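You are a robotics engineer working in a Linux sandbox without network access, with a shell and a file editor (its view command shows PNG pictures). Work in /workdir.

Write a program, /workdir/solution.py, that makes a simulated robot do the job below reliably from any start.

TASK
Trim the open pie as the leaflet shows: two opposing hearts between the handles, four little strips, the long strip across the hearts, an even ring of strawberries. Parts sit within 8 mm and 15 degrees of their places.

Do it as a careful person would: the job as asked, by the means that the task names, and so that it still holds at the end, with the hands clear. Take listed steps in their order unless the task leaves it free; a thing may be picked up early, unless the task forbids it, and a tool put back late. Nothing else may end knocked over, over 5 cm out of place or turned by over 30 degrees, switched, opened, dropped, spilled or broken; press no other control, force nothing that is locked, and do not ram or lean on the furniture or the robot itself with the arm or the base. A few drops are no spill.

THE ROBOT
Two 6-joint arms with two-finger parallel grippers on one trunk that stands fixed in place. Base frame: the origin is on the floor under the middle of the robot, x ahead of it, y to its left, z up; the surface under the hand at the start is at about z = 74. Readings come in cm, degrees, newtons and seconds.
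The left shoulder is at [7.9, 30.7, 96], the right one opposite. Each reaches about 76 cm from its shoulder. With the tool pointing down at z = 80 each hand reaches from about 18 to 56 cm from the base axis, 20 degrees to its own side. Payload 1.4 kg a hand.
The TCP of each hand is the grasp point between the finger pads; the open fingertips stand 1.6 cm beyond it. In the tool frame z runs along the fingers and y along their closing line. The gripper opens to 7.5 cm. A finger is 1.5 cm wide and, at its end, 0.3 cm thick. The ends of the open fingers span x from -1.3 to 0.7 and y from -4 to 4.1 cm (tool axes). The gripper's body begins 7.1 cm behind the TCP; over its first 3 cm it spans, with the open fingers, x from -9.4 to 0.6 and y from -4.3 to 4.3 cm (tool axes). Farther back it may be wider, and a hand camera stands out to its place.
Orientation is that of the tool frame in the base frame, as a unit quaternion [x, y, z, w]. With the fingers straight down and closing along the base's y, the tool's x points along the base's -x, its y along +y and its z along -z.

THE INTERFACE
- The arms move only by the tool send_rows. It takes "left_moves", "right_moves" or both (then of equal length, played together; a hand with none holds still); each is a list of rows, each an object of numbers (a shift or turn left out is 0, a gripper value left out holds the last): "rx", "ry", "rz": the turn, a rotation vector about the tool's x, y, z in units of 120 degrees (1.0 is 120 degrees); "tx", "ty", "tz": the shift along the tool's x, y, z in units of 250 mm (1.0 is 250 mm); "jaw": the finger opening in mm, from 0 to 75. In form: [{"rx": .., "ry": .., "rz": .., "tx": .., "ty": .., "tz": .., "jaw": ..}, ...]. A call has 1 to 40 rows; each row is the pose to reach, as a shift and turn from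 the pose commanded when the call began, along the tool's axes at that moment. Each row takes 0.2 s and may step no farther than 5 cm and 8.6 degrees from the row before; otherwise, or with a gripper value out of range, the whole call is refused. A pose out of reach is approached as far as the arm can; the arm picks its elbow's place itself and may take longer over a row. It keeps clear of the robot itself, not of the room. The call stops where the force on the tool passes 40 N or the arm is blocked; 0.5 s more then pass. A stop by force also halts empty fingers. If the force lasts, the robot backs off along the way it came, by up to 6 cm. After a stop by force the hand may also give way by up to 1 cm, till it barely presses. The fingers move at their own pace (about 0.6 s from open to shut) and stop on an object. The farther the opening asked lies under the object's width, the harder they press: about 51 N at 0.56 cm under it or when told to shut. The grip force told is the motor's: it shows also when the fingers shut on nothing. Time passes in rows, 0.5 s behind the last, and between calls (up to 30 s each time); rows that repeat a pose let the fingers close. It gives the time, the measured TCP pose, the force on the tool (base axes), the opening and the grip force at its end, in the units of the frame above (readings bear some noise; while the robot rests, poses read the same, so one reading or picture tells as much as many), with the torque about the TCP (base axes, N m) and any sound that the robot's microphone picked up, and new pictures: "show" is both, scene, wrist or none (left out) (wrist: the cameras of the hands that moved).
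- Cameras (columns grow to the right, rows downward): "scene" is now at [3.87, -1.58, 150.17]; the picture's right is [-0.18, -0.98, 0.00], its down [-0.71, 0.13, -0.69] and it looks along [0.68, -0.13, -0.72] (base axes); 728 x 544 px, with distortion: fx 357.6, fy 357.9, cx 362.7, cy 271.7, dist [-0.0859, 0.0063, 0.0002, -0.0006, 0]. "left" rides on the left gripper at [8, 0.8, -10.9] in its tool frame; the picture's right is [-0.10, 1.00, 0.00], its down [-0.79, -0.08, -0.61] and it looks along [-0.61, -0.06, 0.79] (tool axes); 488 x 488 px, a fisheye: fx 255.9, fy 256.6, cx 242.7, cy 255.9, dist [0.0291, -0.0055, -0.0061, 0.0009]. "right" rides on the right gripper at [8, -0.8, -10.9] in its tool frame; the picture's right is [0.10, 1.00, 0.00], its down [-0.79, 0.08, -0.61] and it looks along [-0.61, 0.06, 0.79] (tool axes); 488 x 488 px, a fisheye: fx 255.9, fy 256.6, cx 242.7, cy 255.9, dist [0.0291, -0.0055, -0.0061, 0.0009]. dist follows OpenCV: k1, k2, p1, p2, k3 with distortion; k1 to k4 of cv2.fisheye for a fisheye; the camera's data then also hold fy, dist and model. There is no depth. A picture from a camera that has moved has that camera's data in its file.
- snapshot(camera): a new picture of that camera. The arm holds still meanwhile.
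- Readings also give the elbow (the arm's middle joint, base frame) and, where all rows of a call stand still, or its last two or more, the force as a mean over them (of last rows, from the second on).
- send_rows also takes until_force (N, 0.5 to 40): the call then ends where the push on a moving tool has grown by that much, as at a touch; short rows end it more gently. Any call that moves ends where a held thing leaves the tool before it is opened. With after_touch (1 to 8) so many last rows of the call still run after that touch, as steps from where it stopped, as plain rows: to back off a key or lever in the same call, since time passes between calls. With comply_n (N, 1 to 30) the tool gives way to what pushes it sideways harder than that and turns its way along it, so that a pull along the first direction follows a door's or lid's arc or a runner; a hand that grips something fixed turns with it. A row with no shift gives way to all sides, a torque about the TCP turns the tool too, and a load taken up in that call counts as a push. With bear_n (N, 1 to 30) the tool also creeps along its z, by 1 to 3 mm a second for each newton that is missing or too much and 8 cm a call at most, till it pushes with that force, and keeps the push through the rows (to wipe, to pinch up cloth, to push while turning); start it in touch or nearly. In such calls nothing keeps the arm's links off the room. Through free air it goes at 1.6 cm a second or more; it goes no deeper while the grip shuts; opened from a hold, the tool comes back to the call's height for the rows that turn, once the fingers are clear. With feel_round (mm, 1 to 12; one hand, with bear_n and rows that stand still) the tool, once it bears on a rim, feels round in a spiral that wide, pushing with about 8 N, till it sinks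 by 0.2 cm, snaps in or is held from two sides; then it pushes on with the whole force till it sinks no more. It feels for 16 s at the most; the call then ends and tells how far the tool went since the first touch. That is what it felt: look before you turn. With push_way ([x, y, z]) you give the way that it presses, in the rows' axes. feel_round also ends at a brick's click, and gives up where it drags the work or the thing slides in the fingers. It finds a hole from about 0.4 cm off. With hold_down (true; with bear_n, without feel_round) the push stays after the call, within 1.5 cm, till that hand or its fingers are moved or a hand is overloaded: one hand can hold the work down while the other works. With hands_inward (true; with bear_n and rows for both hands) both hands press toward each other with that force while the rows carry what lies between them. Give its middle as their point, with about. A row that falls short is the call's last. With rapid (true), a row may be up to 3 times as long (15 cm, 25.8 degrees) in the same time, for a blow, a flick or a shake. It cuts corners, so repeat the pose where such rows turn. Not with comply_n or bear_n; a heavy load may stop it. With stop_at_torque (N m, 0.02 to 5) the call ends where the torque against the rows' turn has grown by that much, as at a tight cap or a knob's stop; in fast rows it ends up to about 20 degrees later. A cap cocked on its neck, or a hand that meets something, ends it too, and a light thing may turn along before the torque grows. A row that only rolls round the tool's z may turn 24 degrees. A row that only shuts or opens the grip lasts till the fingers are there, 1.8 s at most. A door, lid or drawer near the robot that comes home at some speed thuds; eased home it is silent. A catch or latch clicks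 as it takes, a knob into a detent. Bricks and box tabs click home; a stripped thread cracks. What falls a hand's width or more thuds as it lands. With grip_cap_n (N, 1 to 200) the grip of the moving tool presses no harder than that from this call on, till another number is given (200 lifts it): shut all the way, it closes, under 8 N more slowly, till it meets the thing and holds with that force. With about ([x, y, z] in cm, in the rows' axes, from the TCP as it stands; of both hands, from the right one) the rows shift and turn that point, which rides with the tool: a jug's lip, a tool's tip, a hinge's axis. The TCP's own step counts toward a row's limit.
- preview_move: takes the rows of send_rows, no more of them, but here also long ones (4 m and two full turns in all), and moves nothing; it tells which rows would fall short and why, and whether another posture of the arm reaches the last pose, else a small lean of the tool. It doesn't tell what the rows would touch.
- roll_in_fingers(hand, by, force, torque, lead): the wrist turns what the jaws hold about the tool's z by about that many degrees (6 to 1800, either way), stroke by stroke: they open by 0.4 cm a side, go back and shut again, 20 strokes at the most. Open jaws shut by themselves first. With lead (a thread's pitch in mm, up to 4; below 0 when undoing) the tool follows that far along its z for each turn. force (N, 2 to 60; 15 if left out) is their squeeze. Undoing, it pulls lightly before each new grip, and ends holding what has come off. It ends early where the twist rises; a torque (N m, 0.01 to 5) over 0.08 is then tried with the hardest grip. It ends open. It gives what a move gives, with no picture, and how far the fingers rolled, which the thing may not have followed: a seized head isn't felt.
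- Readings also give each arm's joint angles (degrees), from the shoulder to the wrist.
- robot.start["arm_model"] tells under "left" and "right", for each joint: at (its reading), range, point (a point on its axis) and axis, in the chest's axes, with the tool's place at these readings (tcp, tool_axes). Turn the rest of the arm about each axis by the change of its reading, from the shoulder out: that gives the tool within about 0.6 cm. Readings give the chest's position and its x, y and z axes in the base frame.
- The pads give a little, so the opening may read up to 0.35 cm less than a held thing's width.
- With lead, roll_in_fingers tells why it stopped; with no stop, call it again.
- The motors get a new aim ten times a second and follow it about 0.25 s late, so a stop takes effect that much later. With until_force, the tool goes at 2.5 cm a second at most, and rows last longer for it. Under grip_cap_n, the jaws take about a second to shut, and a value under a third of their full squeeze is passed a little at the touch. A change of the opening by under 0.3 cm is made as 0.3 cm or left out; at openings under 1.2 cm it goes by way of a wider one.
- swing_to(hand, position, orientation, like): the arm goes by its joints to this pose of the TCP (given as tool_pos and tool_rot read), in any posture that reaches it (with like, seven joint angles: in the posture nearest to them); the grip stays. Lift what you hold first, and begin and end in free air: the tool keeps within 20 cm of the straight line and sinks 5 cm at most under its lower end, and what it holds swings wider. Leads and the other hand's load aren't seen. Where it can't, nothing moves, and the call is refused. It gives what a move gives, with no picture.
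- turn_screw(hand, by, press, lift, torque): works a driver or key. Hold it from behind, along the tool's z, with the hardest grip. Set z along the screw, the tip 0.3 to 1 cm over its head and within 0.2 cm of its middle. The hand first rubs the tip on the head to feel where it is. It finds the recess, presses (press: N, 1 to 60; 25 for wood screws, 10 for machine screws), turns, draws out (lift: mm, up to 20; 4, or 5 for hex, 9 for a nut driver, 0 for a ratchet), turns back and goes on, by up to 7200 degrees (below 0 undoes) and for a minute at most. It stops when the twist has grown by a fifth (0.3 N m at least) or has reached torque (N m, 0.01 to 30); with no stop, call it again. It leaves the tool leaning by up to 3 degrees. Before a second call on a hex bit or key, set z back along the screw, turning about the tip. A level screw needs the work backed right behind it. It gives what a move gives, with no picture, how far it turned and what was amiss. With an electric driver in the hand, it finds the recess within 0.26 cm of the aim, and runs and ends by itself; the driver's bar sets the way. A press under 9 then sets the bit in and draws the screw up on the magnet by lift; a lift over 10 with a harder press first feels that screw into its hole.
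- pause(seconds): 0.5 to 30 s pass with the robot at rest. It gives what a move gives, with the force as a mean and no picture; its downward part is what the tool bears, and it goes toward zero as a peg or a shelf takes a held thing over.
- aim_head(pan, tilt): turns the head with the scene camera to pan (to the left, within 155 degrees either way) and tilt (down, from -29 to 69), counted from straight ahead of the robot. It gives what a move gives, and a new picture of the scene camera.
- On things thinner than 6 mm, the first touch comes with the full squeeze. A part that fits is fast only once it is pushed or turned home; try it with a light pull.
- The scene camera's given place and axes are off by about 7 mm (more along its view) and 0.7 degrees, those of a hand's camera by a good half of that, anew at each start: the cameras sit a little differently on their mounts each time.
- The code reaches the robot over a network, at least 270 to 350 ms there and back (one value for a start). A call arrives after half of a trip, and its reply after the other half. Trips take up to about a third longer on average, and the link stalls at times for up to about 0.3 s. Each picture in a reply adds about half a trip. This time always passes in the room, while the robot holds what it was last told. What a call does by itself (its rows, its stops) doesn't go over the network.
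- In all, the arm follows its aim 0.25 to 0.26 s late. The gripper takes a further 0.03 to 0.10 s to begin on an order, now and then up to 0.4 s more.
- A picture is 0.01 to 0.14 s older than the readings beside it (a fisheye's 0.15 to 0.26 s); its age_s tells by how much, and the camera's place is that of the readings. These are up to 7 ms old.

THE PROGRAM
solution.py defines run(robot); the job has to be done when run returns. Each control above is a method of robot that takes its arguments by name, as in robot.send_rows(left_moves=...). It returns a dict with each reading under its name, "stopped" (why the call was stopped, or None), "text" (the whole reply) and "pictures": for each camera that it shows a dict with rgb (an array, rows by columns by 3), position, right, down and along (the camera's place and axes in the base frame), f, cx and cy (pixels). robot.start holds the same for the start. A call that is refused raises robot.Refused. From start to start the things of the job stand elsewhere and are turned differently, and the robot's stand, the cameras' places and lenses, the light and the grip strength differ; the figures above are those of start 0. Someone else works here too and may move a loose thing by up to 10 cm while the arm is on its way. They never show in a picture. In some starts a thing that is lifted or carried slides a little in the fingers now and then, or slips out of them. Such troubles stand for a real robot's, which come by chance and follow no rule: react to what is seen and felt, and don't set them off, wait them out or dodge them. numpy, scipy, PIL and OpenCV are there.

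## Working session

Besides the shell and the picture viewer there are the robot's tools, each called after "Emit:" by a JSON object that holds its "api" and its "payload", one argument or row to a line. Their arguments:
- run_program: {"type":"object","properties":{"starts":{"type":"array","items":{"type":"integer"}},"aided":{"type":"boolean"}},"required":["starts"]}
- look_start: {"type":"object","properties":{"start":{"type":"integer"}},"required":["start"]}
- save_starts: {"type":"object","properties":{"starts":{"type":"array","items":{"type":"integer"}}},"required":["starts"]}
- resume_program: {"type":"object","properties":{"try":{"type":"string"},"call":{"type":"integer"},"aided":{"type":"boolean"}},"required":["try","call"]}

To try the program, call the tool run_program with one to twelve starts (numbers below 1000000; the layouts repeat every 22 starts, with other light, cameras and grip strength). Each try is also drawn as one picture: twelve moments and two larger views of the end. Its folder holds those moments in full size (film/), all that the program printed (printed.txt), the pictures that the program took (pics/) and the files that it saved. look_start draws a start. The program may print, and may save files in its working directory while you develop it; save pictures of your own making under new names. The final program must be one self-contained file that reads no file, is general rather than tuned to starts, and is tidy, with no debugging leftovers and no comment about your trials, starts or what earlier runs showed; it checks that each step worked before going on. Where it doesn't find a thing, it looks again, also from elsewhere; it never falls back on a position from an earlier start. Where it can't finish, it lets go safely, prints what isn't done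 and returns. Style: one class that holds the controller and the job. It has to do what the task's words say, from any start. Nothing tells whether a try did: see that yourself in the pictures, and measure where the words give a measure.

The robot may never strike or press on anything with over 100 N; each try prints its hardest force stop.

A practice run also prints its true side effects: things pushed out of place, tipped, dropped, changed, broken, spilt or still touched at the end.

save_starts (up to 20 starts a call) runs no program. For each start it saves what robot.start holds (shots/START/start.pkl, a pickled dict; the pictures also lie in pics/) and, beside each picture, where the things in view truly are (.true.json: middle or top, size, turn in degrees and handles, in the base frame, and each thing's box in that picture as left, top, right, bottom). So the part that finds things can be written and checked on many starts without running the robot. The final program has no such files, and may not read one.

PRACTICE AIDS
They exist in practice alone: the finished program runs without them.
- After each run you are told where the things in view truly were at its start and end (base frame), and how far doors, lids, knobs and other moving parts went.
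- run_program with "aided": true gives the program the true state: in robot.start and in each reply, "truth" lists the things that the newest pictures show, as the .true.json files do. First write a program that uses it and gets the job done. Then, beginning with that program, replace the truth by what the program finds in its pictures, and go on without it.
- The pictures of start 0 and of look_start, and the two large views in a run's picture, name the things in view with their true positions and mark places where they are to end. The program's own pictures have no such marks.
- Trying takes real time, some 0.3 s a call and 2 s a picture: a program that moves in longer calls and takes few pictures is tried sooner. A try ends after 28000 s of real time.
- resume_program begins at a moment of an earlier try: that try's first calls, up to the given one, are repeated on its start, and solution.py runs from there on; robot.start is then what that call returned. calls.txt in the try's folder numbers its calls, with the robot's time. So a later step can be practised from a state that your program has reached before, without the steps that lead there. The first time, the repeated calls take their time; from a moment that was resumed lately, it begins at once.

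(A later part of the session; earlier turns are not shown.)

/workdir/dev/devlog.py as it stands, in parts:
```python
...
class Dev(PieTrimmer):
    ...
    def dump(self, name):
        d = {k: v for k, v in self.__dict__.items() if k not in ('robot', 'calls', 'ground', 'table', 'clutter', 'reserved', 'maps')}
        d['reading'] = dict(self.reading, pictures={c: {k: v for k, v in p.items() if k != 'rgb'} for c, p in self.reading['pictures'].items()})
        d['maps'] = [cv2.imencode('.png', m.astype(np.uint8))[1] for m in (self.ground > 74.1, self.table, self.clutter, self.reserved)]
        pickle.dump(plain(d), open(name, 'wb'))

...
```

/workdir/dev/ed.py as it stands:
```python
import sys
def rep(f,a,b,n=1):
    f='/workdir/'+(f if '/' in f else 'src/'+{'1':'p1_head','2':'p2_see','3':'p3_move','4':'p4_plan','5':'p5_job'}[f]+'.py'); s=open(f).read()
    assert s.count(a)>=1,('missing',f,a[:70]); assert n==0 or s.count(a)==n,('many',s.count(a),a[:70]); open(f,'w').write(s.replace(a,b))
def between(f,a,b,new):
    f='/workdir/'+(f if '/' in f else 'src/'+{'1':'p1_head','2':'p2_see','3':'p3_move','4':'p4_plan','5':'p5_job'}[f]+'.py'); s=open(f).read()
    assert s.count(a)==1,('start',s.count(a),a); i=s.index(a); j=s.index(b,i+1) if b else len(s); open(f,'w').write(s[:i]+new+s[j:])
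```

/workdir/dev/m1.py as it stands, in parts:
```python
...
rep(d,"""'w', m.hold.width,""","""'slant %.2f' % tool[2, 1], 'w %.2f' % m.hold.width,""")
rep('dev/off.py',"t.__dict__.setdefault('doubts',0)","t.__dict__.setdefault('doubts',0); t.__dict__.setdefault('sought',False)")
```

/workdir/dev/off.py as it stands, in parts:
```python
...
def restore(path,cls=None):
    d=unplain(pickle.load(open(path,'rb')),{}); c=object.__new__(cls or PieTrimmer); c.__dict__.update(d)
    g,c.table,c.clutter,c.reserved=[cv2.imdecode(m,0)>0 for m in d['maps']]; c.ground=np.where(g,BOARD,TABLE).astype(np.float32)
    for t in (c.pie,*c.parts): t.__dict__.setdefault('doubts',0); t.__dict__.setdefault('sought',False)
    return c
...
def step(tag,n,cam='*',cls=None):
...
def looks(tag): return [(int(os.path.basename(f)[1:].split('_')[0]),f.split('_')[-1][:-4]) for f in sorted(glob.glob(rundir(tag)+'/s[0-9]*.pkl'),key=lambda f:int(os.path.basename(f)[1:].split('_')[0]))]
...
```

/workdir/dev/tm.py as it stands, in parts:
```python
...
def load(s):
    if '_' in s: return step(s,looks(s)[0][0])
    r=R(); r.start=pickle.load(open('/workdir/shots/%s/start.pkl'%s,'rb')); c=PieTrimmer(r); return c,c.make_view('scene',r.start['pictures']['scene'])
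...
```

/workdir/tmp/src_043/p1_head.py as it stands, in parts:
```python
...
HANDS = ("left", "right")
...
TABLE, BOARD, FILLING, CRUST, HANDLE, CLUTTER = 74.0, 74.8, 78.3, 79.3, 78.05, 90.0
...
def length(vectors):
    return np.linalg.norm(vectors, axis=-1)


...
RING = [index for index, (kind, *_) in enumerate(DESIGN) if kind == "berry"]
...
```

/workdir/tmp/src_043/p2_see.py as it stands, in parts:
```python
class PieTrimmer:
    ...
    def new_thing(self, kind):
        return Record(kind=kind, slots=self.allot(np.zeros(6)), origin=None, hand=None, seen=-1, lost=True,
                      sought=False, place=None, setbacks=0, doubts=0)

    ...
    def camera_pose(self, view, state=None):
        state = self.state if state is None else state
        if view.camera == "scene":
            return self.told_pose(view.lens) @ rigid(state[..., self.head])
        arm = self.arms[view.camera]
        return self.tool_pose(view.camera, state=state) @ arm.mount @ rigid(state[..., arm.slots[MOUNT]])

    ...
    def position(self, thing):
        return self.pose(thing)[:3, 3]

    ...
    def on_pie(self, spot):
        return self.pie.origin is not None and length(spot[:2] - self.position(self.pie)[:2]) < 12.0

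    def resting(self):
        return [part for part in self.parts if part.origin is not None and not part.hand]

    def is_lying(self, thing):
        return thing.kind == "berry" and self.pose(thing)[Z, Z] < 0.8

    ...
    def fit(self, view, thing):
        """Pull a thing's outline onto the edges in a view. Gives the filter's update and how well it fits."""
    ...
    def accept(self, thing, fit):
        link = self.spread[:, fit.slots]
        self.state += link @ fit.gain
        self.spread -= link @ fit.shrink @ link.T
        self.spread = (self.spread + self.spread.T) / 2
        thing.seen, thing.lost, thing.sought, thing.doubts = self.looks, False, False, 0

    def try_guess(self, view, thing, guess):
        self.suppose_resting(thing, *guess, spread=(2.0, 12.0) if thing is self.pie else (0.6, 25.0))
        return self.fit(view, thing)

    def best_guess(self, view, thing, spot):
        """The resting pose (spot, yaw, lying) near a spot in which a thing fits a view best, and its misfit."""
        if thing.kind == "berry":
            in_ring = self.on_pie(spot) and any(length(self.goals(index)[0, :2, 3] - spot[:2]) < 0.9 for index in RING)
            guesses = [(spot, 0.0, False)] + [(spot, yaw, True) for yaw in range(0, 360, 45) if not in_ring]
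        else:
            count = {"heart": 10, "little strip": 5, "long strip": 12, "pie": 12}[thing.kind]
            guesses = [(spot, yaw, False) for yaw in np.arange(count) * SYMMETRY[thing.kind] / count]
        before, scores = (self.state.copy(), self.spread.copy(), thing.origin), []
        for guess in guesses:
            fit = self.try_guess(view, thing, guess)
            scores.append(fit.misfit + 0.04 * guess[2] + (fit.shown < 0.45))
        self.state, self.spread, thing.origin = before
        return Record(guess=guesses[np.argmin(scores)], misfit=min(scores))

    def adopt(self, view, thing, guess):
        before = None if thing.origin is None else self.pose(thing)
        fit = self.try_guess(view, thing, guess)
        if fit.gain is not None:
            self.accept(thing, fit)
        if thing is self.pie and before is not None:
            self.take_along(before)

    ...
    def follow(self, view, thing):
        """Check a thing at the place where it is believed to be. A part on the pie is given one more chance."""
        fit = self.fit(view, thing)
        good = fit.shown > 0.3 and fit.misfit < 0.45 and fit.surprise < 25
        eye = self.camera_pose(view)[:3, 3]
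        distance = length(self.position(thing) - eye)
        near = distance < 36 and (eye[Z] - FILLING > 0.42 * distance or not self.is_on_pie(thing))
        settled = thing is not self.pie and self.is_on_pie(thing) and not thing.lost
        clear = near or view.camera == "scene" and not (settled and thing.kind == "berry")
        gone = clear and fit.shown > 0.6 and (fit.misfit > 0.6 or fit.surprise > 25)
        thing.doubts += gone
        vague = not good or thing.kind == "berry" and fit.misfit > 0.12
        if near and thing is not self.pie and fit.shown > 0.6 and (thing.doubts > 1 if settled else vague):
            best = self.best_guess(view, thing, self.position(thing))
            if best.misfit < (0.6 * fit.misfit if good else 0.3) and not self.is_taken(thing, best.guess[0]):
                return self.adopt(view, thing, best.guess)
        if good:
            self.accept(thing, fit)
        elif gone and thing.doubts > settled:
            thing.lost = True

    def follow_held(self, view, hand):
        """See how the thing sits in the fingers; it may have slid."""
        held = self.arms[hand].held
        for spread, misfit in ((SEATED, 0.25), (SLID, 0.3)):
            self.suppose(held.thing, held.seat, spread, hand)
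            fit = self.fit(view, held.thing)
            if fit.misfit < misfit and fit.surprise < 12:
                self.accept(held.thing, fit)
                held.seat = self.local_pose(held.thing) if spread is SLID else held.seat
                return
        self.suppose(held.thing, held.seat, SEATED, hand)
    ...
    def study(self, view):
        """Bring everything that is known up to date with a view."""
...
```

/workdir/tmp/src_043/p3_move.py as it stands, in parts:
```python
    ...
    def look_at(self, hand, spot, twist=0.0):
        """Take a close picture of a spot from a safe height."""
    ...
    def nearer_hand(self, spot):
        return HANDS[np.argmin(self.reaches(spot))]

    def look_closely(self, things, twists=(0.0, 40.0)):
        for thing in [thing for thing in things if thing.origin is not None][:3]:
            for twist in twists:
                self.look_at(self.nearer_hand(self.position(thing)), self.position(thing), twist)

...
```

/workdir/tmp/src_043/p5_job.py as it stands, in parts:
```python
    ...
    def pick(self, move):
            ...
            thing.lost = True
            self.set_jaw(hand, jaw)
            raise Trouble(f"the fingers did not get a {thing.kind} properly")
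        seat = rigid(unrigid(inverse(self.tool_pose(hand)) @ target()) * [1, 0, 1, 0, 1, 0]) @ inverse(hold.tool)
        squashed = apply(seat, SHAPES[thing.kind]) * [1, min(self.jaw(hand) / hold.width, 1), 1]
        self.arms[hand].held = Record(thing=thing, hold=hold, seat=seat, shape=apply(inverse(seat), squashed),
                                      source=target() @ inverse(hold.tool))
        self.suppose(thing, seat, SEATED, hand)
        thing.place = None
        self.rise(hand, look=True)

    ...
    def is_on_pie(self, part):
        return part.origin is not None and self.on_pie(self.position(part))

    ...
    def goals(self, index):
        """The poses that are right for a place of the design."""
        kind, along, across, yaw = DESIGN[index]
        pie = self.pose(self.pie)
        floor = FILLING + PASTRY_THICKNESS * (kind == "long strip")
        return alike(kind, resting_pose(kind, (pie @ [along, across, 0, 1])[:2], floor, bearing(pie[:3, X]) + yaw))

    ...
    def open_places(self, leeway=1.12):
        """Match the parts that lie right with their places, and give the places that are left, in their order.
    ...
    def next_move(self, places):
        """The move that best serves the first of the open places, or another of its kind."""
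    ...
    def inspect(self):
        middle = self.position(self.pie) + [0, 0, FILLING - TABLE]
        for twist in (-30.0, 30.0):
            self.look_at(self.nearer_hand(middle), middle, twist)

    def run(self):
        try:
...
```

View /workdir/tmp/v.png

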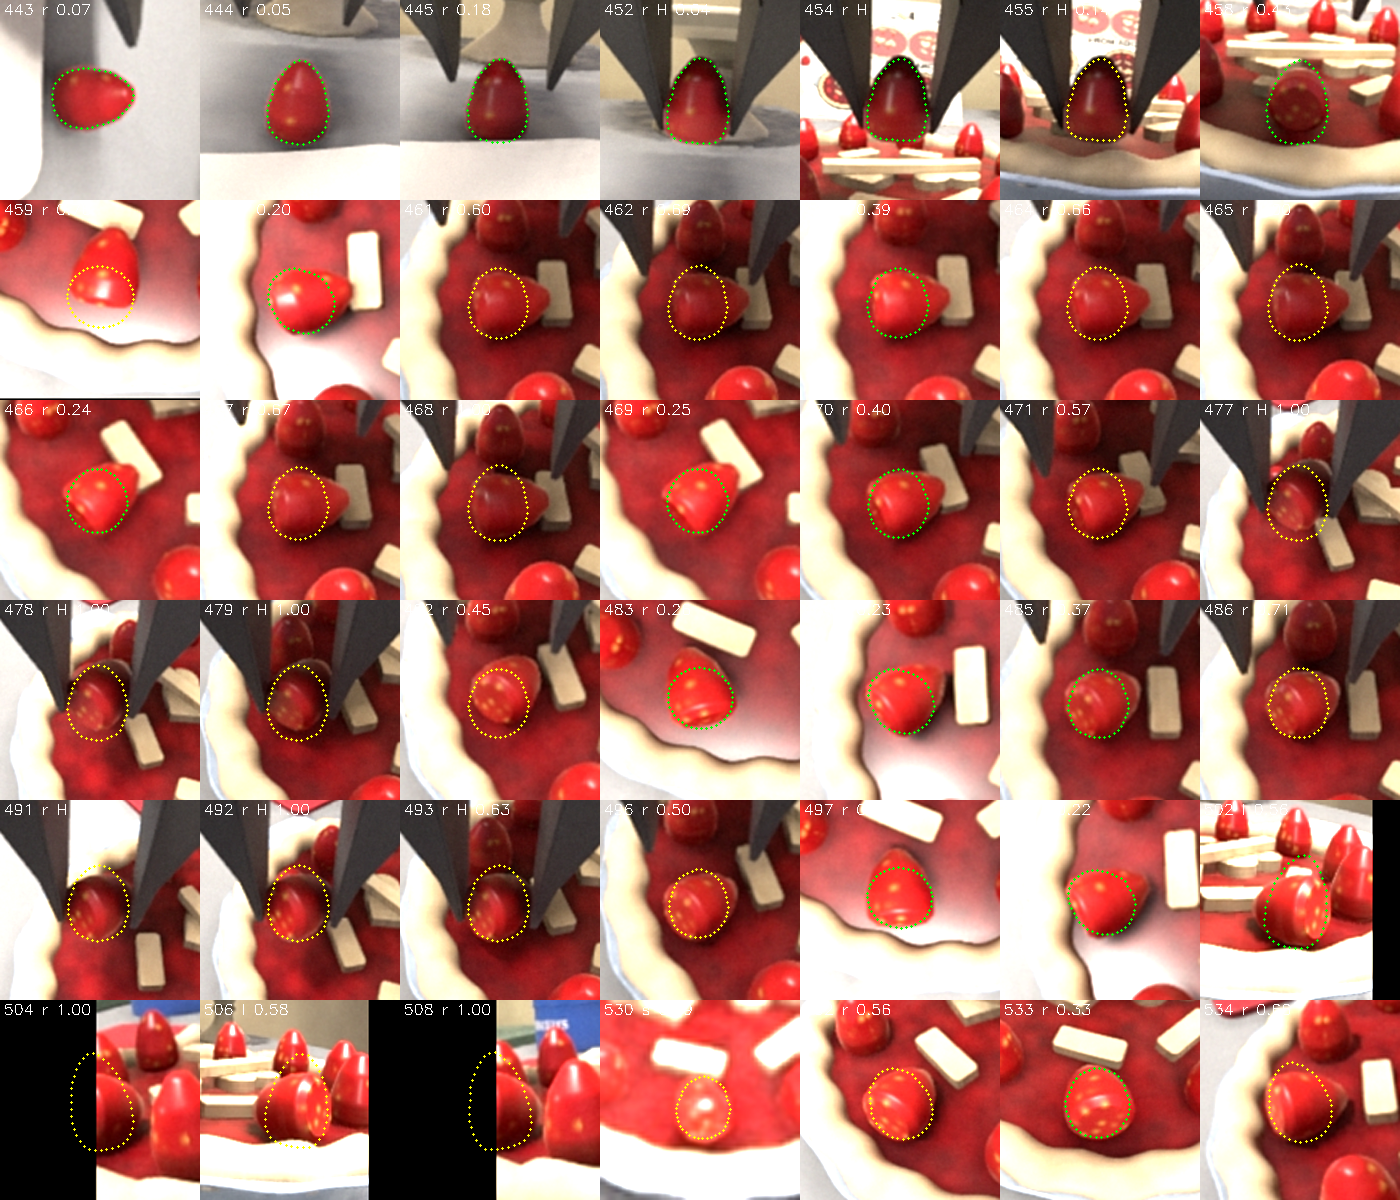

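```bash
cd /workdir; cat > tmp/ly1.py <<'E'
import sys; sys.path.insert(0,'/workdir/dev')
from off import *
from multiprocessing import Pool
def scores(c,view,thing):
    spot=c.position(thing); before=(c.state.copy(), c.spread.copy(), thing.origin); S=[]
    for guess in [(spot,0.0,False)]+[(spot,y,True) for y in range(0,360,45)]:
        f=c.try_guess(view,thing,guess); S.append(f.misfit+(f.shown<0.45))
    c.state,c.spread,thing.origin=before
    return S[0],min(S[1:])
def one(a):
    tag,n,cam,only=a; out=[]
    try: c,v=step(tag,n,cam)
    except Exception: return out
    if c.pie.origin is None or not any(p.kind=='berry' and c.is_on_pie(p) for p in c.resting()): return out
    c.study(v); eye=c.camera_pose(v)[:3,3]
    for i,b in enumerate(c.parts):
        if b.kind!='berry' or b.hand or b.origin is None or not c.is_on_pie(b) or c.is_lying(b) or only not in (None,i): continue
        d=length(c.position(b)-eye); f=c.fit(v,b)
        if d<36 and f.shown>0.6: out.append((tag,n,i,d,(eye[2]-FILLING)/d,f.shown,f.misfit,*scores(c,v,b)))
    return out
if __name__=='__main__':
    rng=np.random.default_rng(0); A=[('043_start53',n,cam,14) for n,cam in looks('043_start53') if n>=458 and cam!='scene']
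    for d in sorted(glob.glob('runs/04[23]_*')):
        tag=os.path.basename(d); L=[l for l in looks(tag) if l[1]!='scene']; L=L[len(L)//2:]
        if tag!='043_start53': A+=[(tag,*L[k],None) for k in rng.choice(len(L),26,replace=False)]
    R=sum(Pool(2).map(one,A,4),[]); pickle.dump(R,open('tmp/ly1.pkl','wb')); print(len(R))
E
time OMP_NUM_THREADS=1 OPENBLAS_NUM_THREADS=1 python tmp/ly1.py; python - <<'E'
import pickle,numpy as np
R=pickle.load(open('/workdir/tmp/ly1.pkl','rb'))
for r in R:
    if r[0]=='043_start53': print(r[1],np.round(r[3:],2))
A=np.array([r[3:] for r in R if r[0]!='043_start53']); st=A[:,1]>0.42
for name,B in (('steep',A[st]),('flat',A[~st])):
    d=B[:,4]-B[:,5]; print(name,len(B),'upright',np.percentile(B[:,4],[50,75,90,97,99]).round(2),'diff',np.percentile(d,[10,50,75,90,97,99,100]).round(2))
E
```

```text
1141
458 [16.52  0.53  0.62  0.43  0.43  0.28]
459 [19.2   1.08  1.    0.76  0.24  0.  ]
460 [2.152e+01 9.800e-01 1.000e+00 2.000e-01 2.000e-01 2.000e-02]
461 [18.54  0.89  1.    0.6   0.63  0.17]
462 [16.29  0.84  1.    0.69  0.64  0.32]
463 [20.26  0.92  1.    0.39  0.4   0.17]
464 [18.12  0.86  1.    0.66  0.6   0.21]
465 [16.34  0.79  0.9   1.    0.78  0.44]
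466 [21.97  1.02  1.    0.24  0.24  0.04]
467 [18.21  0.86  1.    0.67  0.65  0.32]
468 [16.28  0.8   0.9   1.    0.7   0.5 ]
469 [22.21  1.02  1.    0.25  0.25  0.05]
470 [18.61  0.95  1.    0.4   0.44  0.14]
471 [16.67  0.91  1.    0.57  0.56  0.24]
482 [18.96  0.95  1.    0.45  0.49  0.47]
483 [1.933e+01 1.080e+00 1.000e+00 2.600e-01 2.600e-01 1.000e-02]
484 [21.68  0.97  1.    0.23  0.23  0.06]
485 [18.9   0.95  1.    0.37  0.43  0.21]
486 [16.7   0.92  1.    0.71  0.66  0.39]
496 [18.83  0.95  1.    0.5   0.31  0.19]
497 [1.918e+01 1.080e+00 1.000e+00 2.600e-01 2.500e-01 1.000e-02]
498 [21.49  0.97  1.    0.22  0.23  0.03]
502 [18.42  0.42  0.7   0.56  0.62  0.17]
532 [16.68  0.92  1.    0.56  0.43  0.25]
533 [15.09  0.99  1.    0.33  0.32  0.28]
534 [19.57  0.76  1.    0.66  0.52  0.11]
steep 813 upright [0.12 0.23 0.35 0.49 0.56] diff [-0.2  -0.07 -0.01  0.03  0.1   0.17  0.34]
flat 302 upright [0.07 0.16 0.25 0.38 0.5 ] diff [-0.28 -0.21 -0.16 -0.09  0.03  0.07  0.28]
real	1m10.460s
user	2m14.394s
sys	0m2.945s
```

```bash
cd /workdir; python - <<'E'
s=open('tmp/ly1.py').read()
s=s.replace("""        if tag!='043_start53': A+=[(tag,*L[k],None) for k in rng.choice(len(L),26,replace=False)]""","""        if tag!='043_start53': A+=[(tag,*l,None) for l in L]""").replace("runs/04[23]_*","runs/04[123]_*")
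open('tmp/ly1.py','w').write(s)
E
time OMP_NUM_THREADS=1 OPENBLAS_NUM_THREADS=1 python tmp/ly1.py; cat > tmp/ly2.py <<'E'
import pickle,numpy as np,collections
R=pickle.load(open('/workdir/tmp/ly1.pkl','rb')); G=collections.defaultdict(list)
for r in R: G[r[0],r[2]].append(r)
for name,ev in (('diff-.04',lambda u,l:u-l-.04),('diff-.08',lambda u,l:u-l-.08),('u-1.5l-.03',lambda u,l:u-1.5*l-.03),('clip',lambda u,l:max(u-1.5*l-.03,-.1)),('clip2',lambda u,l:max(u-1.3*l-.05,-.1)),('log',lambda u,l:0.2*np.log((u+.05)/(l+.05))-.04)):
    M=[]
    for k,L in G.items():
        s=0; T=[]
        for r in sorted(L,key=lambda r:r[1]): s=max(s+ev(r[7],r[8]),0); T.append(s)
        if k[0]=='043_start53': true=T
        else: M.append((round(max(T),2),k[0][:3]+k[0][9:]+':%d'%k[1]))
    M.sort(reverse=True); print(name,len(M),[(float(a),b) for a,b in M[:6]],'true',np.round(true[:5],2))
E
python tmp/ly2.py
```

```text
5540
diff-.04 349 [(1.37, '04260:8'), (0.71, '04110:14'), (0.67, '0416:15'), (0.63, '04264:14'), (0.58, '04110:9'), (0.57, '04138:13')] true [0.11 0.3  0.44 0.85 1.12]
diff-.08 349 [(1.05, '04260:8'), (0.55, '04264:14'), (0.51, '04110:14'), (0.49, '04138:13'), (0.48, '04346:10'), (0.46, '04110:9')] true [0.07 0.22 0.32 0.69 0.92]
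u-1.5l-.03 349 [(0.4, '04264:14'), (0.34, '04260:8'), (0.31, '04110:9'), (0.27, '04346:10'), (0.27, '04138:13'), (0.21, '0416:15')] true [0.   0.2  0.34 0.67 0.79]
clip 349 [(0.4, '04264:14'), (0.34, '04260:8'), (0.32, '04110:9'), (0.27, '04346:10'), (0.27, '04138:13'), (0.21, '0416:15')] true [0.   0.2  0.34 0.67 0.79]
clip2 349 [(0.61, '04260:8'), (0.46, '04264:14'), (0.37, '04110:9'), (0.36, '04346:10'), (0.36, '04138:13'), (0.29, '0416:15')] true [0.01 0.2  0.31 0.66 0.83]
log 349 [(0.29, '04260:8'), (0.24, '04110:9'), (0.23, '04264:14'), (0.19, '0419:15'), (0.18, '04346:10'), (0.17, '04138:13')] true [0.03 0.33 0.53 0.71 0.79]
real	5m45.648s
user	11m9.051s
sys	0m13.851s
```

```bash
cd /workdir; python - <<'E'
import pickle,numpy as np
R=pickle.load(open('/workdir/tmp/ly1.pkl','rb'))
for k in (('042_start60',8),('041_start10',9),('042_start64',14)):
    print(k,[(r[1],round(float(r[7]),2),round(float(r[8]),2)) for r in R if (r[0],r[2])==k and r[7]>r[8]+.05])
E
python tmp/v53.py 042_start60 8 300 900
```

```text
('042_start60', 8) [(330, 1.0, 0.46), (335, 0.7, 0.41), (336, 0.4, 0.27), (411, 0.5, 0.36), (423, 0.66, 0.35), (461, 0.4, 0.33), (479, 0.5, 0.38), (490, 0.5, 0.41), (560, 0.48, 0.41), (570, 0.52, 0.43)]
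('041_start10', 9) [(530, 0.62, 0.32), (564, 0.53, 0.13), (588, 0.6, 0.51), (593, 0.51, 0.3)]
('042_start64', 14) [(419, 0.53, 0.25), (423, 0.68, 0.25)]
81
```

View /workdir/tmp/v.png

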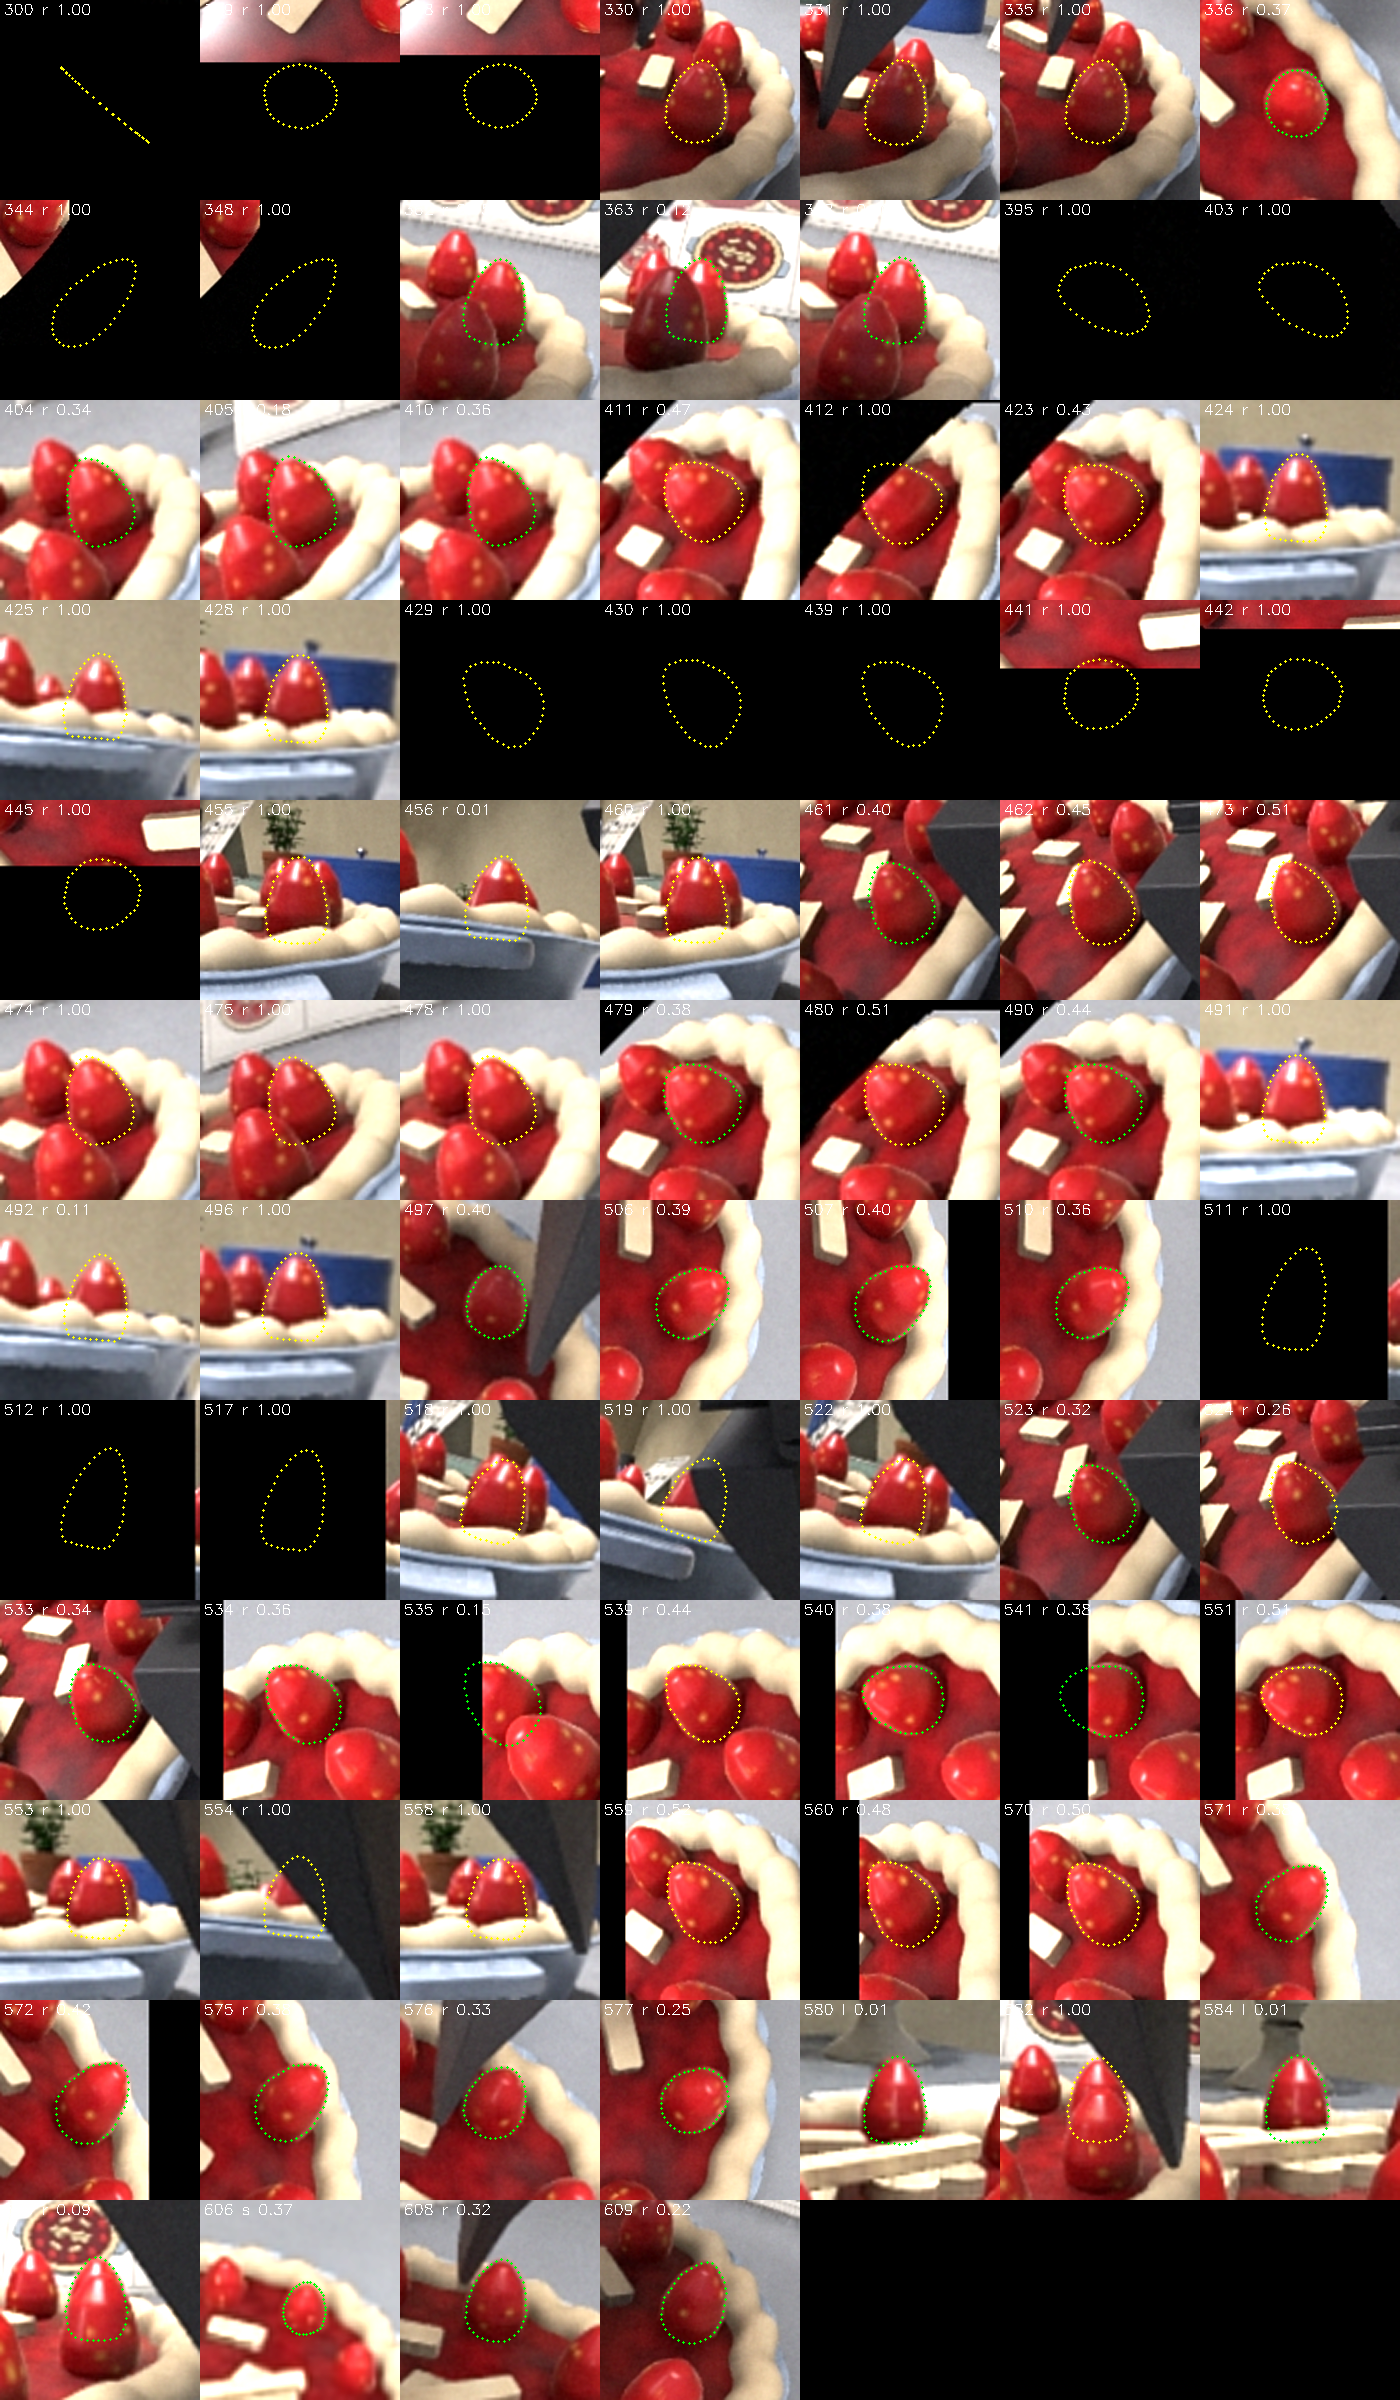

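```bash
cd /workdir; cat > tmp/ly2.py <<'E'
import pickle,numpy as np,collections
R=pickle.load(open('/workdir/tmp/ly1.pkl','rb')); G=collections.defaultdict(list)
for r in R: G[r[0],r[2]].append(r)
for a,b,dec in ((.01,0,.3),(.02,0.0,.3),(.02,0.1,.3),(.02,.1,.6),(.0,.1,.5),(.02,.1,0)):
    M=[]
    for k,L in G.items():
        s=0; T=[]
        for r in sorted(L,key=lambda r:r[1]):
            if r[4]>0.42: s=max(s+(np.log((r[7]+a+1e-3)/(r[8]+.04+a))-b if r[6]>.12 else -dec),0)
            T.append(s)
        if k[0]=='043_start53': true=T
        else: M.append(round(float(max(T)),2))
    M.sort(reverse=True); print(a,b,dec,M[:6],sum(m>.7 for m in M),'true',np.round(true[:5],2))
E
python tmp/ly2.py; cat dev/devlog.py | cut -c1-220; cat dev/build.py
```

```text
0.01 0 0.3 [2.47, 1.42, 1.42, 1.19, 1.14, 1.08] 16 true [0.28 1.82 2.86 3.9  4.45]
0.02 0.0 0.3 [2.42, 1.4, 1.39, 1.16, 1.12, 1.05] 16 true [0.27 1.68 2.64 3.65 4.2 ]
0.02 0.1 0.3 [1.62, 1.19, 0.96, 0.92, 0.9, 0.85] 7 true [0.17 1.48 2.34 3.25 3.7 ]
0.02 0.1 0.6 [1.62, 1.19, 0.96, 0.92, 0.9, 0.85] 7 true [0.17 1.48 2.34 3.25 3.7 ]
0.0 0.1 0.5 [1.72, 1.26, 1.02, 0.96, 0.95, 0.91] 9 true [0.19 1.79 2.83 3.8  4.26]
0.02 0.1 0 [1.62, 1.24, 1.19, 0.96, 0.92, 0.9] 9 true [0.17 1.48 2.34 3.25 3.7 ]


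import pickle, time, traceback, os
LIMIT, SEARCHES = 3000, 8
np.set_printoptions(precision=2, suppress=True, linewidth=200)
NAME = {'thick pastry heart': 'heart', 'little pastry strip': 'little strip', 'long pastry strip': 'long strip', 'hulled strawberry': 'berry', 'open strawberry pie': 'pie'}


def wrap(angle, period=360.0):
    return (angle + period / 2) % period - period / 2


def plain(x):
    if isinstance(x, Record):
        return {'__rec__': id(x), **{k: plain(v) for k, v in x.__dict__.items()}}
    if isinstance(x, dict):
        return {k: plain(v) for k, v in x.items()}
    if isinstance(x, list):
        return [plain(v) for v in x]
    return x


class Dev(PieTrimmer):
    n = 0
    stage = ''
    maps = None

    def say(self, *a):
        print('%3d %5.1f' % (self.n, self.reading['t']), *a, flush=True)

    def name(self, t):
        return 'pie' if t is self.pie else '%s%d' % (t.kind.replace(' ', '_'), self.parts.index(t))

    def call(self, control, **a):
        self.n += 1
        if self.reading['t'] > LIMIT:
            raise TimeoutError('dev time limit')
        super().call(control, **a)
        self.calls = getattr(self, 'calls', [])
        self.calls.append(dict(n=self.n, control=control, stage=self.stage, cmd={h: self.arms[h].command.copy() for h in HANDS}, hands=[h for h in HANDS if h + '_moves' in a],
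                               r={k: v for k, v in self.reading.items() if k != 'pictures'}))
        if self.reading['stopped']:
            self.say('STOPPED', self.reading['stopped'])

    def dump(self, name):
        d = {k: v for k, v in self.__dict__.items() if k not in ('robot', 'calls', 'ground', 'table', 'clutter', 'reserved', 'maps')}
        d['reading'] = dict(self.reading, pictures={c: {k: v for k, v in p.items() if k != 'rgb'} for c, p in self.reading['pictures'].items()})
        d['maps'] = [cv2.imencode('.png', m.astype(np.uint8))[1] for m in (self.ground > 74.1, self.table, self.clutter, self.reserved)]
        pickle.dump(plain(d), open(name, 'wb'))

    def study(self, view):
        self.dump('s%03d_%s.pkl' % (self.n, view.camera))
        before = [t.lost for t in (self.pie, *self.parts)]
        cam = self.camera_pose(view)
        t0 = time.process_time()
        super().study(view)
        now = self.camera_pose(view)
        ch = [('-' if t.lost else '+') + self.name(t) for t, b in zip((self.pie, *self.parts), before) if t.lost != b]
        held = view.camera != 'scene' and self.arms[view.camera].held
        self.say('   look', view.camera, self.stage, '%.1fs' % (time.process_time() - t0), 'cam', unrigid(inverse(cam) @ now), 'seen', sum(t.seen == self.looks for t in self.parts), 'pie' * (self.pie.seen == self.looks),
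                 *(('held', held.thing.seen == self.looks, self.state[held.thing.slots]) if held else ()))

    def truth_of(self, t):
        T = [x for x in self.reading.get('truth') or [] if NAME.get(x['name']) == t.kind]
        if T:
            x = min(T, key=lambda x: length(self.position(t)[:2] - x['centre'][:2]))
            return 'true %s yaw %s tilt %s' % (x['centre'], x['yaw'], x['tilt'])
        return ''

    def reach(self, hand, pose, **o):
        super().reach(hand, pose, **o)
        if VERBOSE:
            self.say('      reach err', self.tool_pose(hand)[:3, 3] - pose[:3, 3], unrigid(inverse(pose) @ self.tool_pose(hand))[3:], 'F', self.reading[hand + '_ft_force'])

    def settle(self, hand, pose):
        super().settle(hand, pose)
        self.say('     settled', self.tool_pose(hand)[:3, 3] - pose[:3, 3])

    def set_jaw(self, hand, *a):
        super().set_jaw(hand, *a)
        self.grips = getattr(self, 'grips', []) + ['%d/%d' % (self.jaw(hand) * 100 + .5, self.reading[hand + '_grip_force'] * 10 + .5)]

    def feels_grip(self, hand, least):
        ok = super().feels_grip(hand, least)
        self.grips = getattr(self, 'grips', []) + ['(%d/%d)' % (self.jaw(hand) * 100 + .5, self.reading[hand + '_grip_force'] * 10 + .5)]
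        return ok

    def pinch(self, hand, hold, *a):
        self.grips = []
        ok = super().pinch(hand, hold, *a)
        self.say('     grip', ok, 'w%.2f' % hold.width, *self.grips)
        return ok

    def let_go(self, hand, **o):
        self.say('     letgo', self.jaw(hand), self.reading[hand + '_grip_force'])
        super().let_go(hand, **o)

    def pick(self, m):
        tool = m.start @ m.hold.tool
        tilt = lambda p: np.degrees(np.arccos(-p[2, 2]))
        self.say('PICK', self.name(m.thing), m.hand, 'cost %.1f' % m.cost, 'at', m.start[:3, 3], 'lying' * int(m.start[2, 2] < .8), 'to', m.goal[:3, 3], 'tilt %.0f/%.0f' % (tilt(tool), tilt(m.goal @ m.hold.tool)), 'slant
        self.stage = 'pick'
        super().pick(m)

    def draw_nearer(self, m):
        self.say('RAKE', self.name(m.thing), self.position(m.thing), 'r %.1f' % min(self.reaches(self.position(m.thing))), 'lying' * int(self.is_lying(m.thing)), m.way[:3, 3])
        self.stage = 'rake'
        super().draw_nearer(m)
        self.say('RAKED', self.position(m.thing), 'r %.1f' % min(self.reaches(self.position(m.thing))), 'lying' * int(self.is_lying(m.thing)))

    def put(self, hand, goal):
        t = self.arms[hand].held.thing
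        self.stage = 'put'
        super().put(hand, goal)
        i = min((i for i, d in enumerate(DESIGN) if d[0] == t.kind), key=lambda i: self.miss(t, i)[0])
        self.say('PUT', self.name(t), 'seen' if t.seen == self.looks else 'LOST' if t.lost else 'UNSEEN', self.position(t), 'yaw %.0f' % self.yaw(t), 'lying' * int(self.is_lying(t)), 'off', self.position(t) - goal[:3, 3]
        self.stage = ''

    def slide_pie(self, d):
        self.say('SLIDE', d, self.position(self.pie), self.yaw(self.pie))
        self.stage = 'slide'
        super().slide_pie(d)
        self.stage = ''
        self.say('SLID', self.position(self.pie), self.yaw(self.pie), self.pie.lost, self.truth_of(self.pie))

    def survey(self, *a):
        view = super().survey(*a)
        self.say('SURVEYED', *((self.position(self.pie), '%.1f' % self.yaw(self.pie), self.pie.lost, self.truth_of(self.pie)) if self.pie.origin is not None else ()))
        return view

    def send(self, paths, **o):
        super().send(paths, **o)
        if o.get('pushes'):
            self.say('      loaded', *[(self.tool_pose(h)[:3, 3], (self.arms[h].command - self.joints(h)).round(1), o['pushes'][h].round(1)) for h in paths])

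    def search(self):
        self.say('SEARCH', *[self.name(t) for t in self.missing()])
        self.searches = getattr(self, 'searches', 0) + 1
        if self.searches > SEARCHES:
            raise TimeoutError('dev search limit')
        super().search()

    def world(self):
        for t in (self.pie, *self.parts):
            self.say('  ', self.name(t), 'LOST' * t.lost, *((self.position(t), 'yaw %.0f' % self.yaw(t), 'lying' * int(self.is_lying(t)), t.place, '%.2f %.0f' % self.miss(t, t.place) if t.place is not None else '') if t.

    def get_bearings(self):
        super().get_bearings()
        self.world()
        self.dump('world.pkl')
        if STOP == 'bearings':
            raise Trouble('stop')

    def move_pie(self, wanted):
        self.say('MOVE PIE', wanted.__name__)
        if wanted.__name__ == 'way_home':
            self.world()
            self.end_check('before')
        super().move_pie(wanted)
        self.say('MOVED PIE', self.position(self.pie), 'home', self.home)
        if STOP == 'fetch' and wanted.__name__ == 'way_home':
            raise Trouble('stop')

    def trim(self):
        if STOP != 'fetch':
            super().trim()

    def end_check(self, tag=''):
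        if not self.robot.start.get('truth') or STOP == 'fetch':
            return
        self.park()
        T = self.robot.aim_head(pan=-12.0, tilt=58.0)['truth']
        T = [t for t in T if t['centre'][2] > 78]
        pie = dict(centre=np.mean([t['centre'] for t in T], 0), yaw=self.yaw(self.pie))
        for _ in range(5):
            frame = inverse(shift(pie['centre']) @ turn(Z, pie['yaw']))
            out, twist, offs = [], [], []
            for kind, u, v, yaw in DESIGN:
                t = min((t for t in T if NAME.get(t['name']) == kind), key=lambda t: length((frame @ np.r_[t['centre'], 1])[:2] - [u, v]))
                p = (frame @ np.r_[t['centre'], 1])[:2]
                out.append((length(p - [u, v]), abs(wrap(t['yaw'] - pie['yaw'] - yaw, SYMMETRY[kind])) * (kind != 'berry'), t['tilt']))
                offs.append(p - [u, v])
                twist += [wrap(bearing(p) - bearing(np.array([u, v])))] * (kind == 'berry')
            pie['yaw'] += np.median(twist)
            good = [k for k in range(17) if out[k][0] < 2]
            pie['centre'] = np.array(pie['centre'], float)
            pie['centre'][:2] += inverse(frame)[:2, :2] @ np.mean([offs[k] for k in good], 0)
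        out = np.array(out)
        print('TRUE count', len(T))
        out[7 + np.argmax(out[7:, 0]), 0] *= len(T) > 16
        print('TRUE fit', pie['centre'][:2], '%.1f' % pie['yaw'])
        self.say('ERRS', *['%.1f/%d/%d' % tuple(o) for o in out])
        print('TRUE max %.2f cm %.0f deg tilt %.0f' % tuple(out.max(0)), tag, 'pie', self.position(self.pie)[:2], 'home', self.home)

    def run(self):
        t0 = time.time()
        try:
            super().run()
        except Exception:
            print(traceback.format_exc())
        self.world()
        try:
            self.end_check()
        except Exception:
            print(traceback.format_exc())
        self.dump('end.pkl')
        pickle.dump(self.calls, open('calls.pkl', 'wb'))
        print('TRUE? own max miss %.2f' % max(min(self.miss(p, i)[0] for i, d in enumerate(DESIGN) if d[0] == p.kind) for p in self.parts if p.origin is not None), 'pie', self.position(self.pie)[:2], '%.1f' % self.yaw(se
        print('real %.0f s, cpu %.0f s' % (time.time() - t0, time.process_time()))


def run(robot):
    import contextlib, sys
    with open('log.txt', 'w') as f, contextlib.redirect_stdout(f):
        Dev(robot).run()
    L = open('log.txt').read().splitlines()
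    print('\n'.join(x[:110] for x in L if x.startswith(('Trouble', 'Not done', 'The pie', 'real', 'Traceback', 'TRUE')))[-900:])
import sys,glob
core=''.join(open(f).read() for f in sorted(glob.glob('/workdir/src/p?_*.py')))
mode=sys.argv[1] if len(sys.argv)>1 else 'dev'
if mode!='final':
    core+='\nVERBOSE, STOP = %r, %r\n'%('v' in sys.argv[2:],mode)+open('/workdir/dev/devlog.py').read()
if mode.startswith('x'):
    core+=open('/workdir/dev/%s.py'%mode).read()
compile(core,'solution.py','exec')
open('/workdir/solution.py','w').write(core); print(mode,len(core.splitlines()),'lines')
```

```bash
cd /workdir; python - <<'E'
import pickle,numpy as np,collections
R=pickle.load(open('/workdir/tmp/ly1.pkl','rb')); G=collections.defaultdict(list)
for r in R: G[r[0],r[2]].append(r)
for a,b,st in ((.02,0.1,.42),(.02,.1,0),(.02,.0,0)):
    M=[];F=[]
    for k,L in G.items():
        s=0; T=[]
        for r in sorted(L,key=lambda r:r[1]):
            if r[4]>st: s=max(s+np.log((r[7]+a)/(r[8]+.04+a))-b,0)
            T.append(s)
        if k[0]=='043_start53': true=T
        else: M.append(round(float(max(T)),2)); F.append(T[-1])
    M.sort(reverse=True); print(a,b,st,M[:6],sum(m>.5 for m in F),'true',np.round(true[:5],2))
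E
python - <<'E'
import sys; sys.path.insert(0,'/workdir/dev')
from ed import *
between('2','''    def best_guess(self, view, thing, spot):''','''        else:
            count = {''','''    def best_guess(self, view, thing, spot, stances=None):
        """The resting pose (spot, yaw, lying) near a spot in which a thing fits a view best, and its misfit."""
        if thing.kind == "berry":
            in_ring = self.on_pie(spot) and any(length(self.goals(index)[0, :2, 3] - spot[:2]) < 0.9 for index in RING)
            guesses = [(spot, yaw, lying) for lying in stances or (False, True)[:2 - in_ring]
                       for yaw in range(0, 360, 45 if lying else 360)]
''')
rep('2','''        fit = self.try_guess(view, thing, guess)
        if fit.gain is not None:
''','''        fit, thing.unlikely = self.try_guess(view, thing, guess), 0.0
        if fit.gain is not None:
''')
rep('2','''sought=False, place=None, setbacks=0, doubts=0)''','''sought=False, place=None, setbacks=0, doubts=0, unlikely=0.0)''')
rep('2','''        if good:
            self.accept(thing, fit)
        elif gone and thing.doubts > settled:
            thing.lost = True
''','''        if good:
            self.accept(thing, fit)
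        elif gone and thing.doubts > settled:
            thing.lost = True
        if near and thing.kind == "berry" and self.is_on_pie(thing) and fit.shown > 0.6:
            self.check_stance(view, thing)

    def check_stance(self, view, berry):
        """A berry shows poorly against the filling: it takes several views to tell that it does not stand, or lie."""
        lying, spot = self.is_lying(berry), self.position(berry)
        same, other = (self.best_guess(view, berry, spot, [stance]) for stance in (lying, not lying))
        berry.unlikely = max(berry.unlikely + np.log((same.misfit + 0.02) / (other.misfit + 0.02)) - 0.1, 0.0)
        if berry.unlikely > 2.0 and other.misfit < 0.35:
            self.adopt(view, berry, other.guess)
''')
rep('5','''        thing.place = None
''','''        thing.place, thing.unlikely = None, 0.0
''')
rep('5','''            self.look_at(self.nearer_hand(middle), middle, twist)
''','''            self.look_at(self.nearer_hand(middle), middle, twist)
        self.look_closely([part for part in self.resting() if part.unlikely > 0.5], twists=(-40.0, 40.0))
''')
rep('dev/off.py',"t.__dict__.setdefault('doubts',0);","t.__dict__.setdefault('doubts',0); t.__dict__.setdefault('unlikely',0.0);")
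E
cat > tmp/r53.py <<'E'
import sys; sys.path.insert(0,'/workdir/dev')
from off import *
tag='043_start53'; c=None
for n,cam in [l for l in looks(tag) if 458<=l[0]<=471]:
    c0,v=step(tag,n,cam)
    if c is None: c=c0
    else:
        c.reading=c0.reading
        for h in HANDS: c.arms[h].lean=c0.arms[h].lean
    c.study(v); b=c.parts[14]; print(n,c.position(b),c.is_lying(b),round(c.yaw(b)),b.lost,round(b.unlikely,2),b.seen==c.looks)
    if n==460:
        m=c.next_move(c.open_places()); print(m and (m.thing is b,m.hand,m.cost,m.goal[:3,3]))
E
python tmp/r53.py
```

```text
0.02 0.1 0.42 [1.61, 1.19, 0.96, 0.91, 0.89, 0.84] 2 true [0.17 1.48 2.33 3.24 3.68]
0.02 0.1 0 [1.61, 1.25, 1.19, 0.96, 0.91, 0.89] 1 true [0.17 1.48 2.33 3.24 3.68]
0.02 0.0 0 [2.41, 1.61, 1.39, 1.39, 1.16, 1.11] 4 true [0.27 1.68 2.63 3.64 4.18]
458 [ 34.89 -12.97  79.99] False -13 False 0.0 True
459 [ 34.89 -12.96  79.99] False -13 False 1.3 False
460 [ 35.62 -13.17  79.99] False 0 False 0.0 True
(True, 'right', np.float64(1.5022627332488545), array([ 35.  , -12.84,  80.  ]))
461 [ 35.62 -13.17  79.99] False 0 False 0.96 False
462 [ 35.62 -13.18  79.99] False 0 True 1.37 False
463 [ 35.64 -13.18  80.  ] False 0 False 1.92 True
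464 [ 36.4 -13.3  79.5] True 6 False 0.0 True
465 [ 36.36 -13.32  79.49] True 3 False 0.0 True
466 [ 36.34 -13.32  79.47] True -1 False 0.0 True
467 [ 36.33 -13.33  79.47] True -2 False 0.0 True
468 [ 36.33 -13.33  79.47] True -2 False 0.0 False
469 [ 36.33 -13.32  79.47] True -3 False 0.0 True
470 [ 36.33 -13.32  79.46] True -2 False 0.0 True
471 [ 36.33 -13.32  79.46] True -2 False 0.0 True
```

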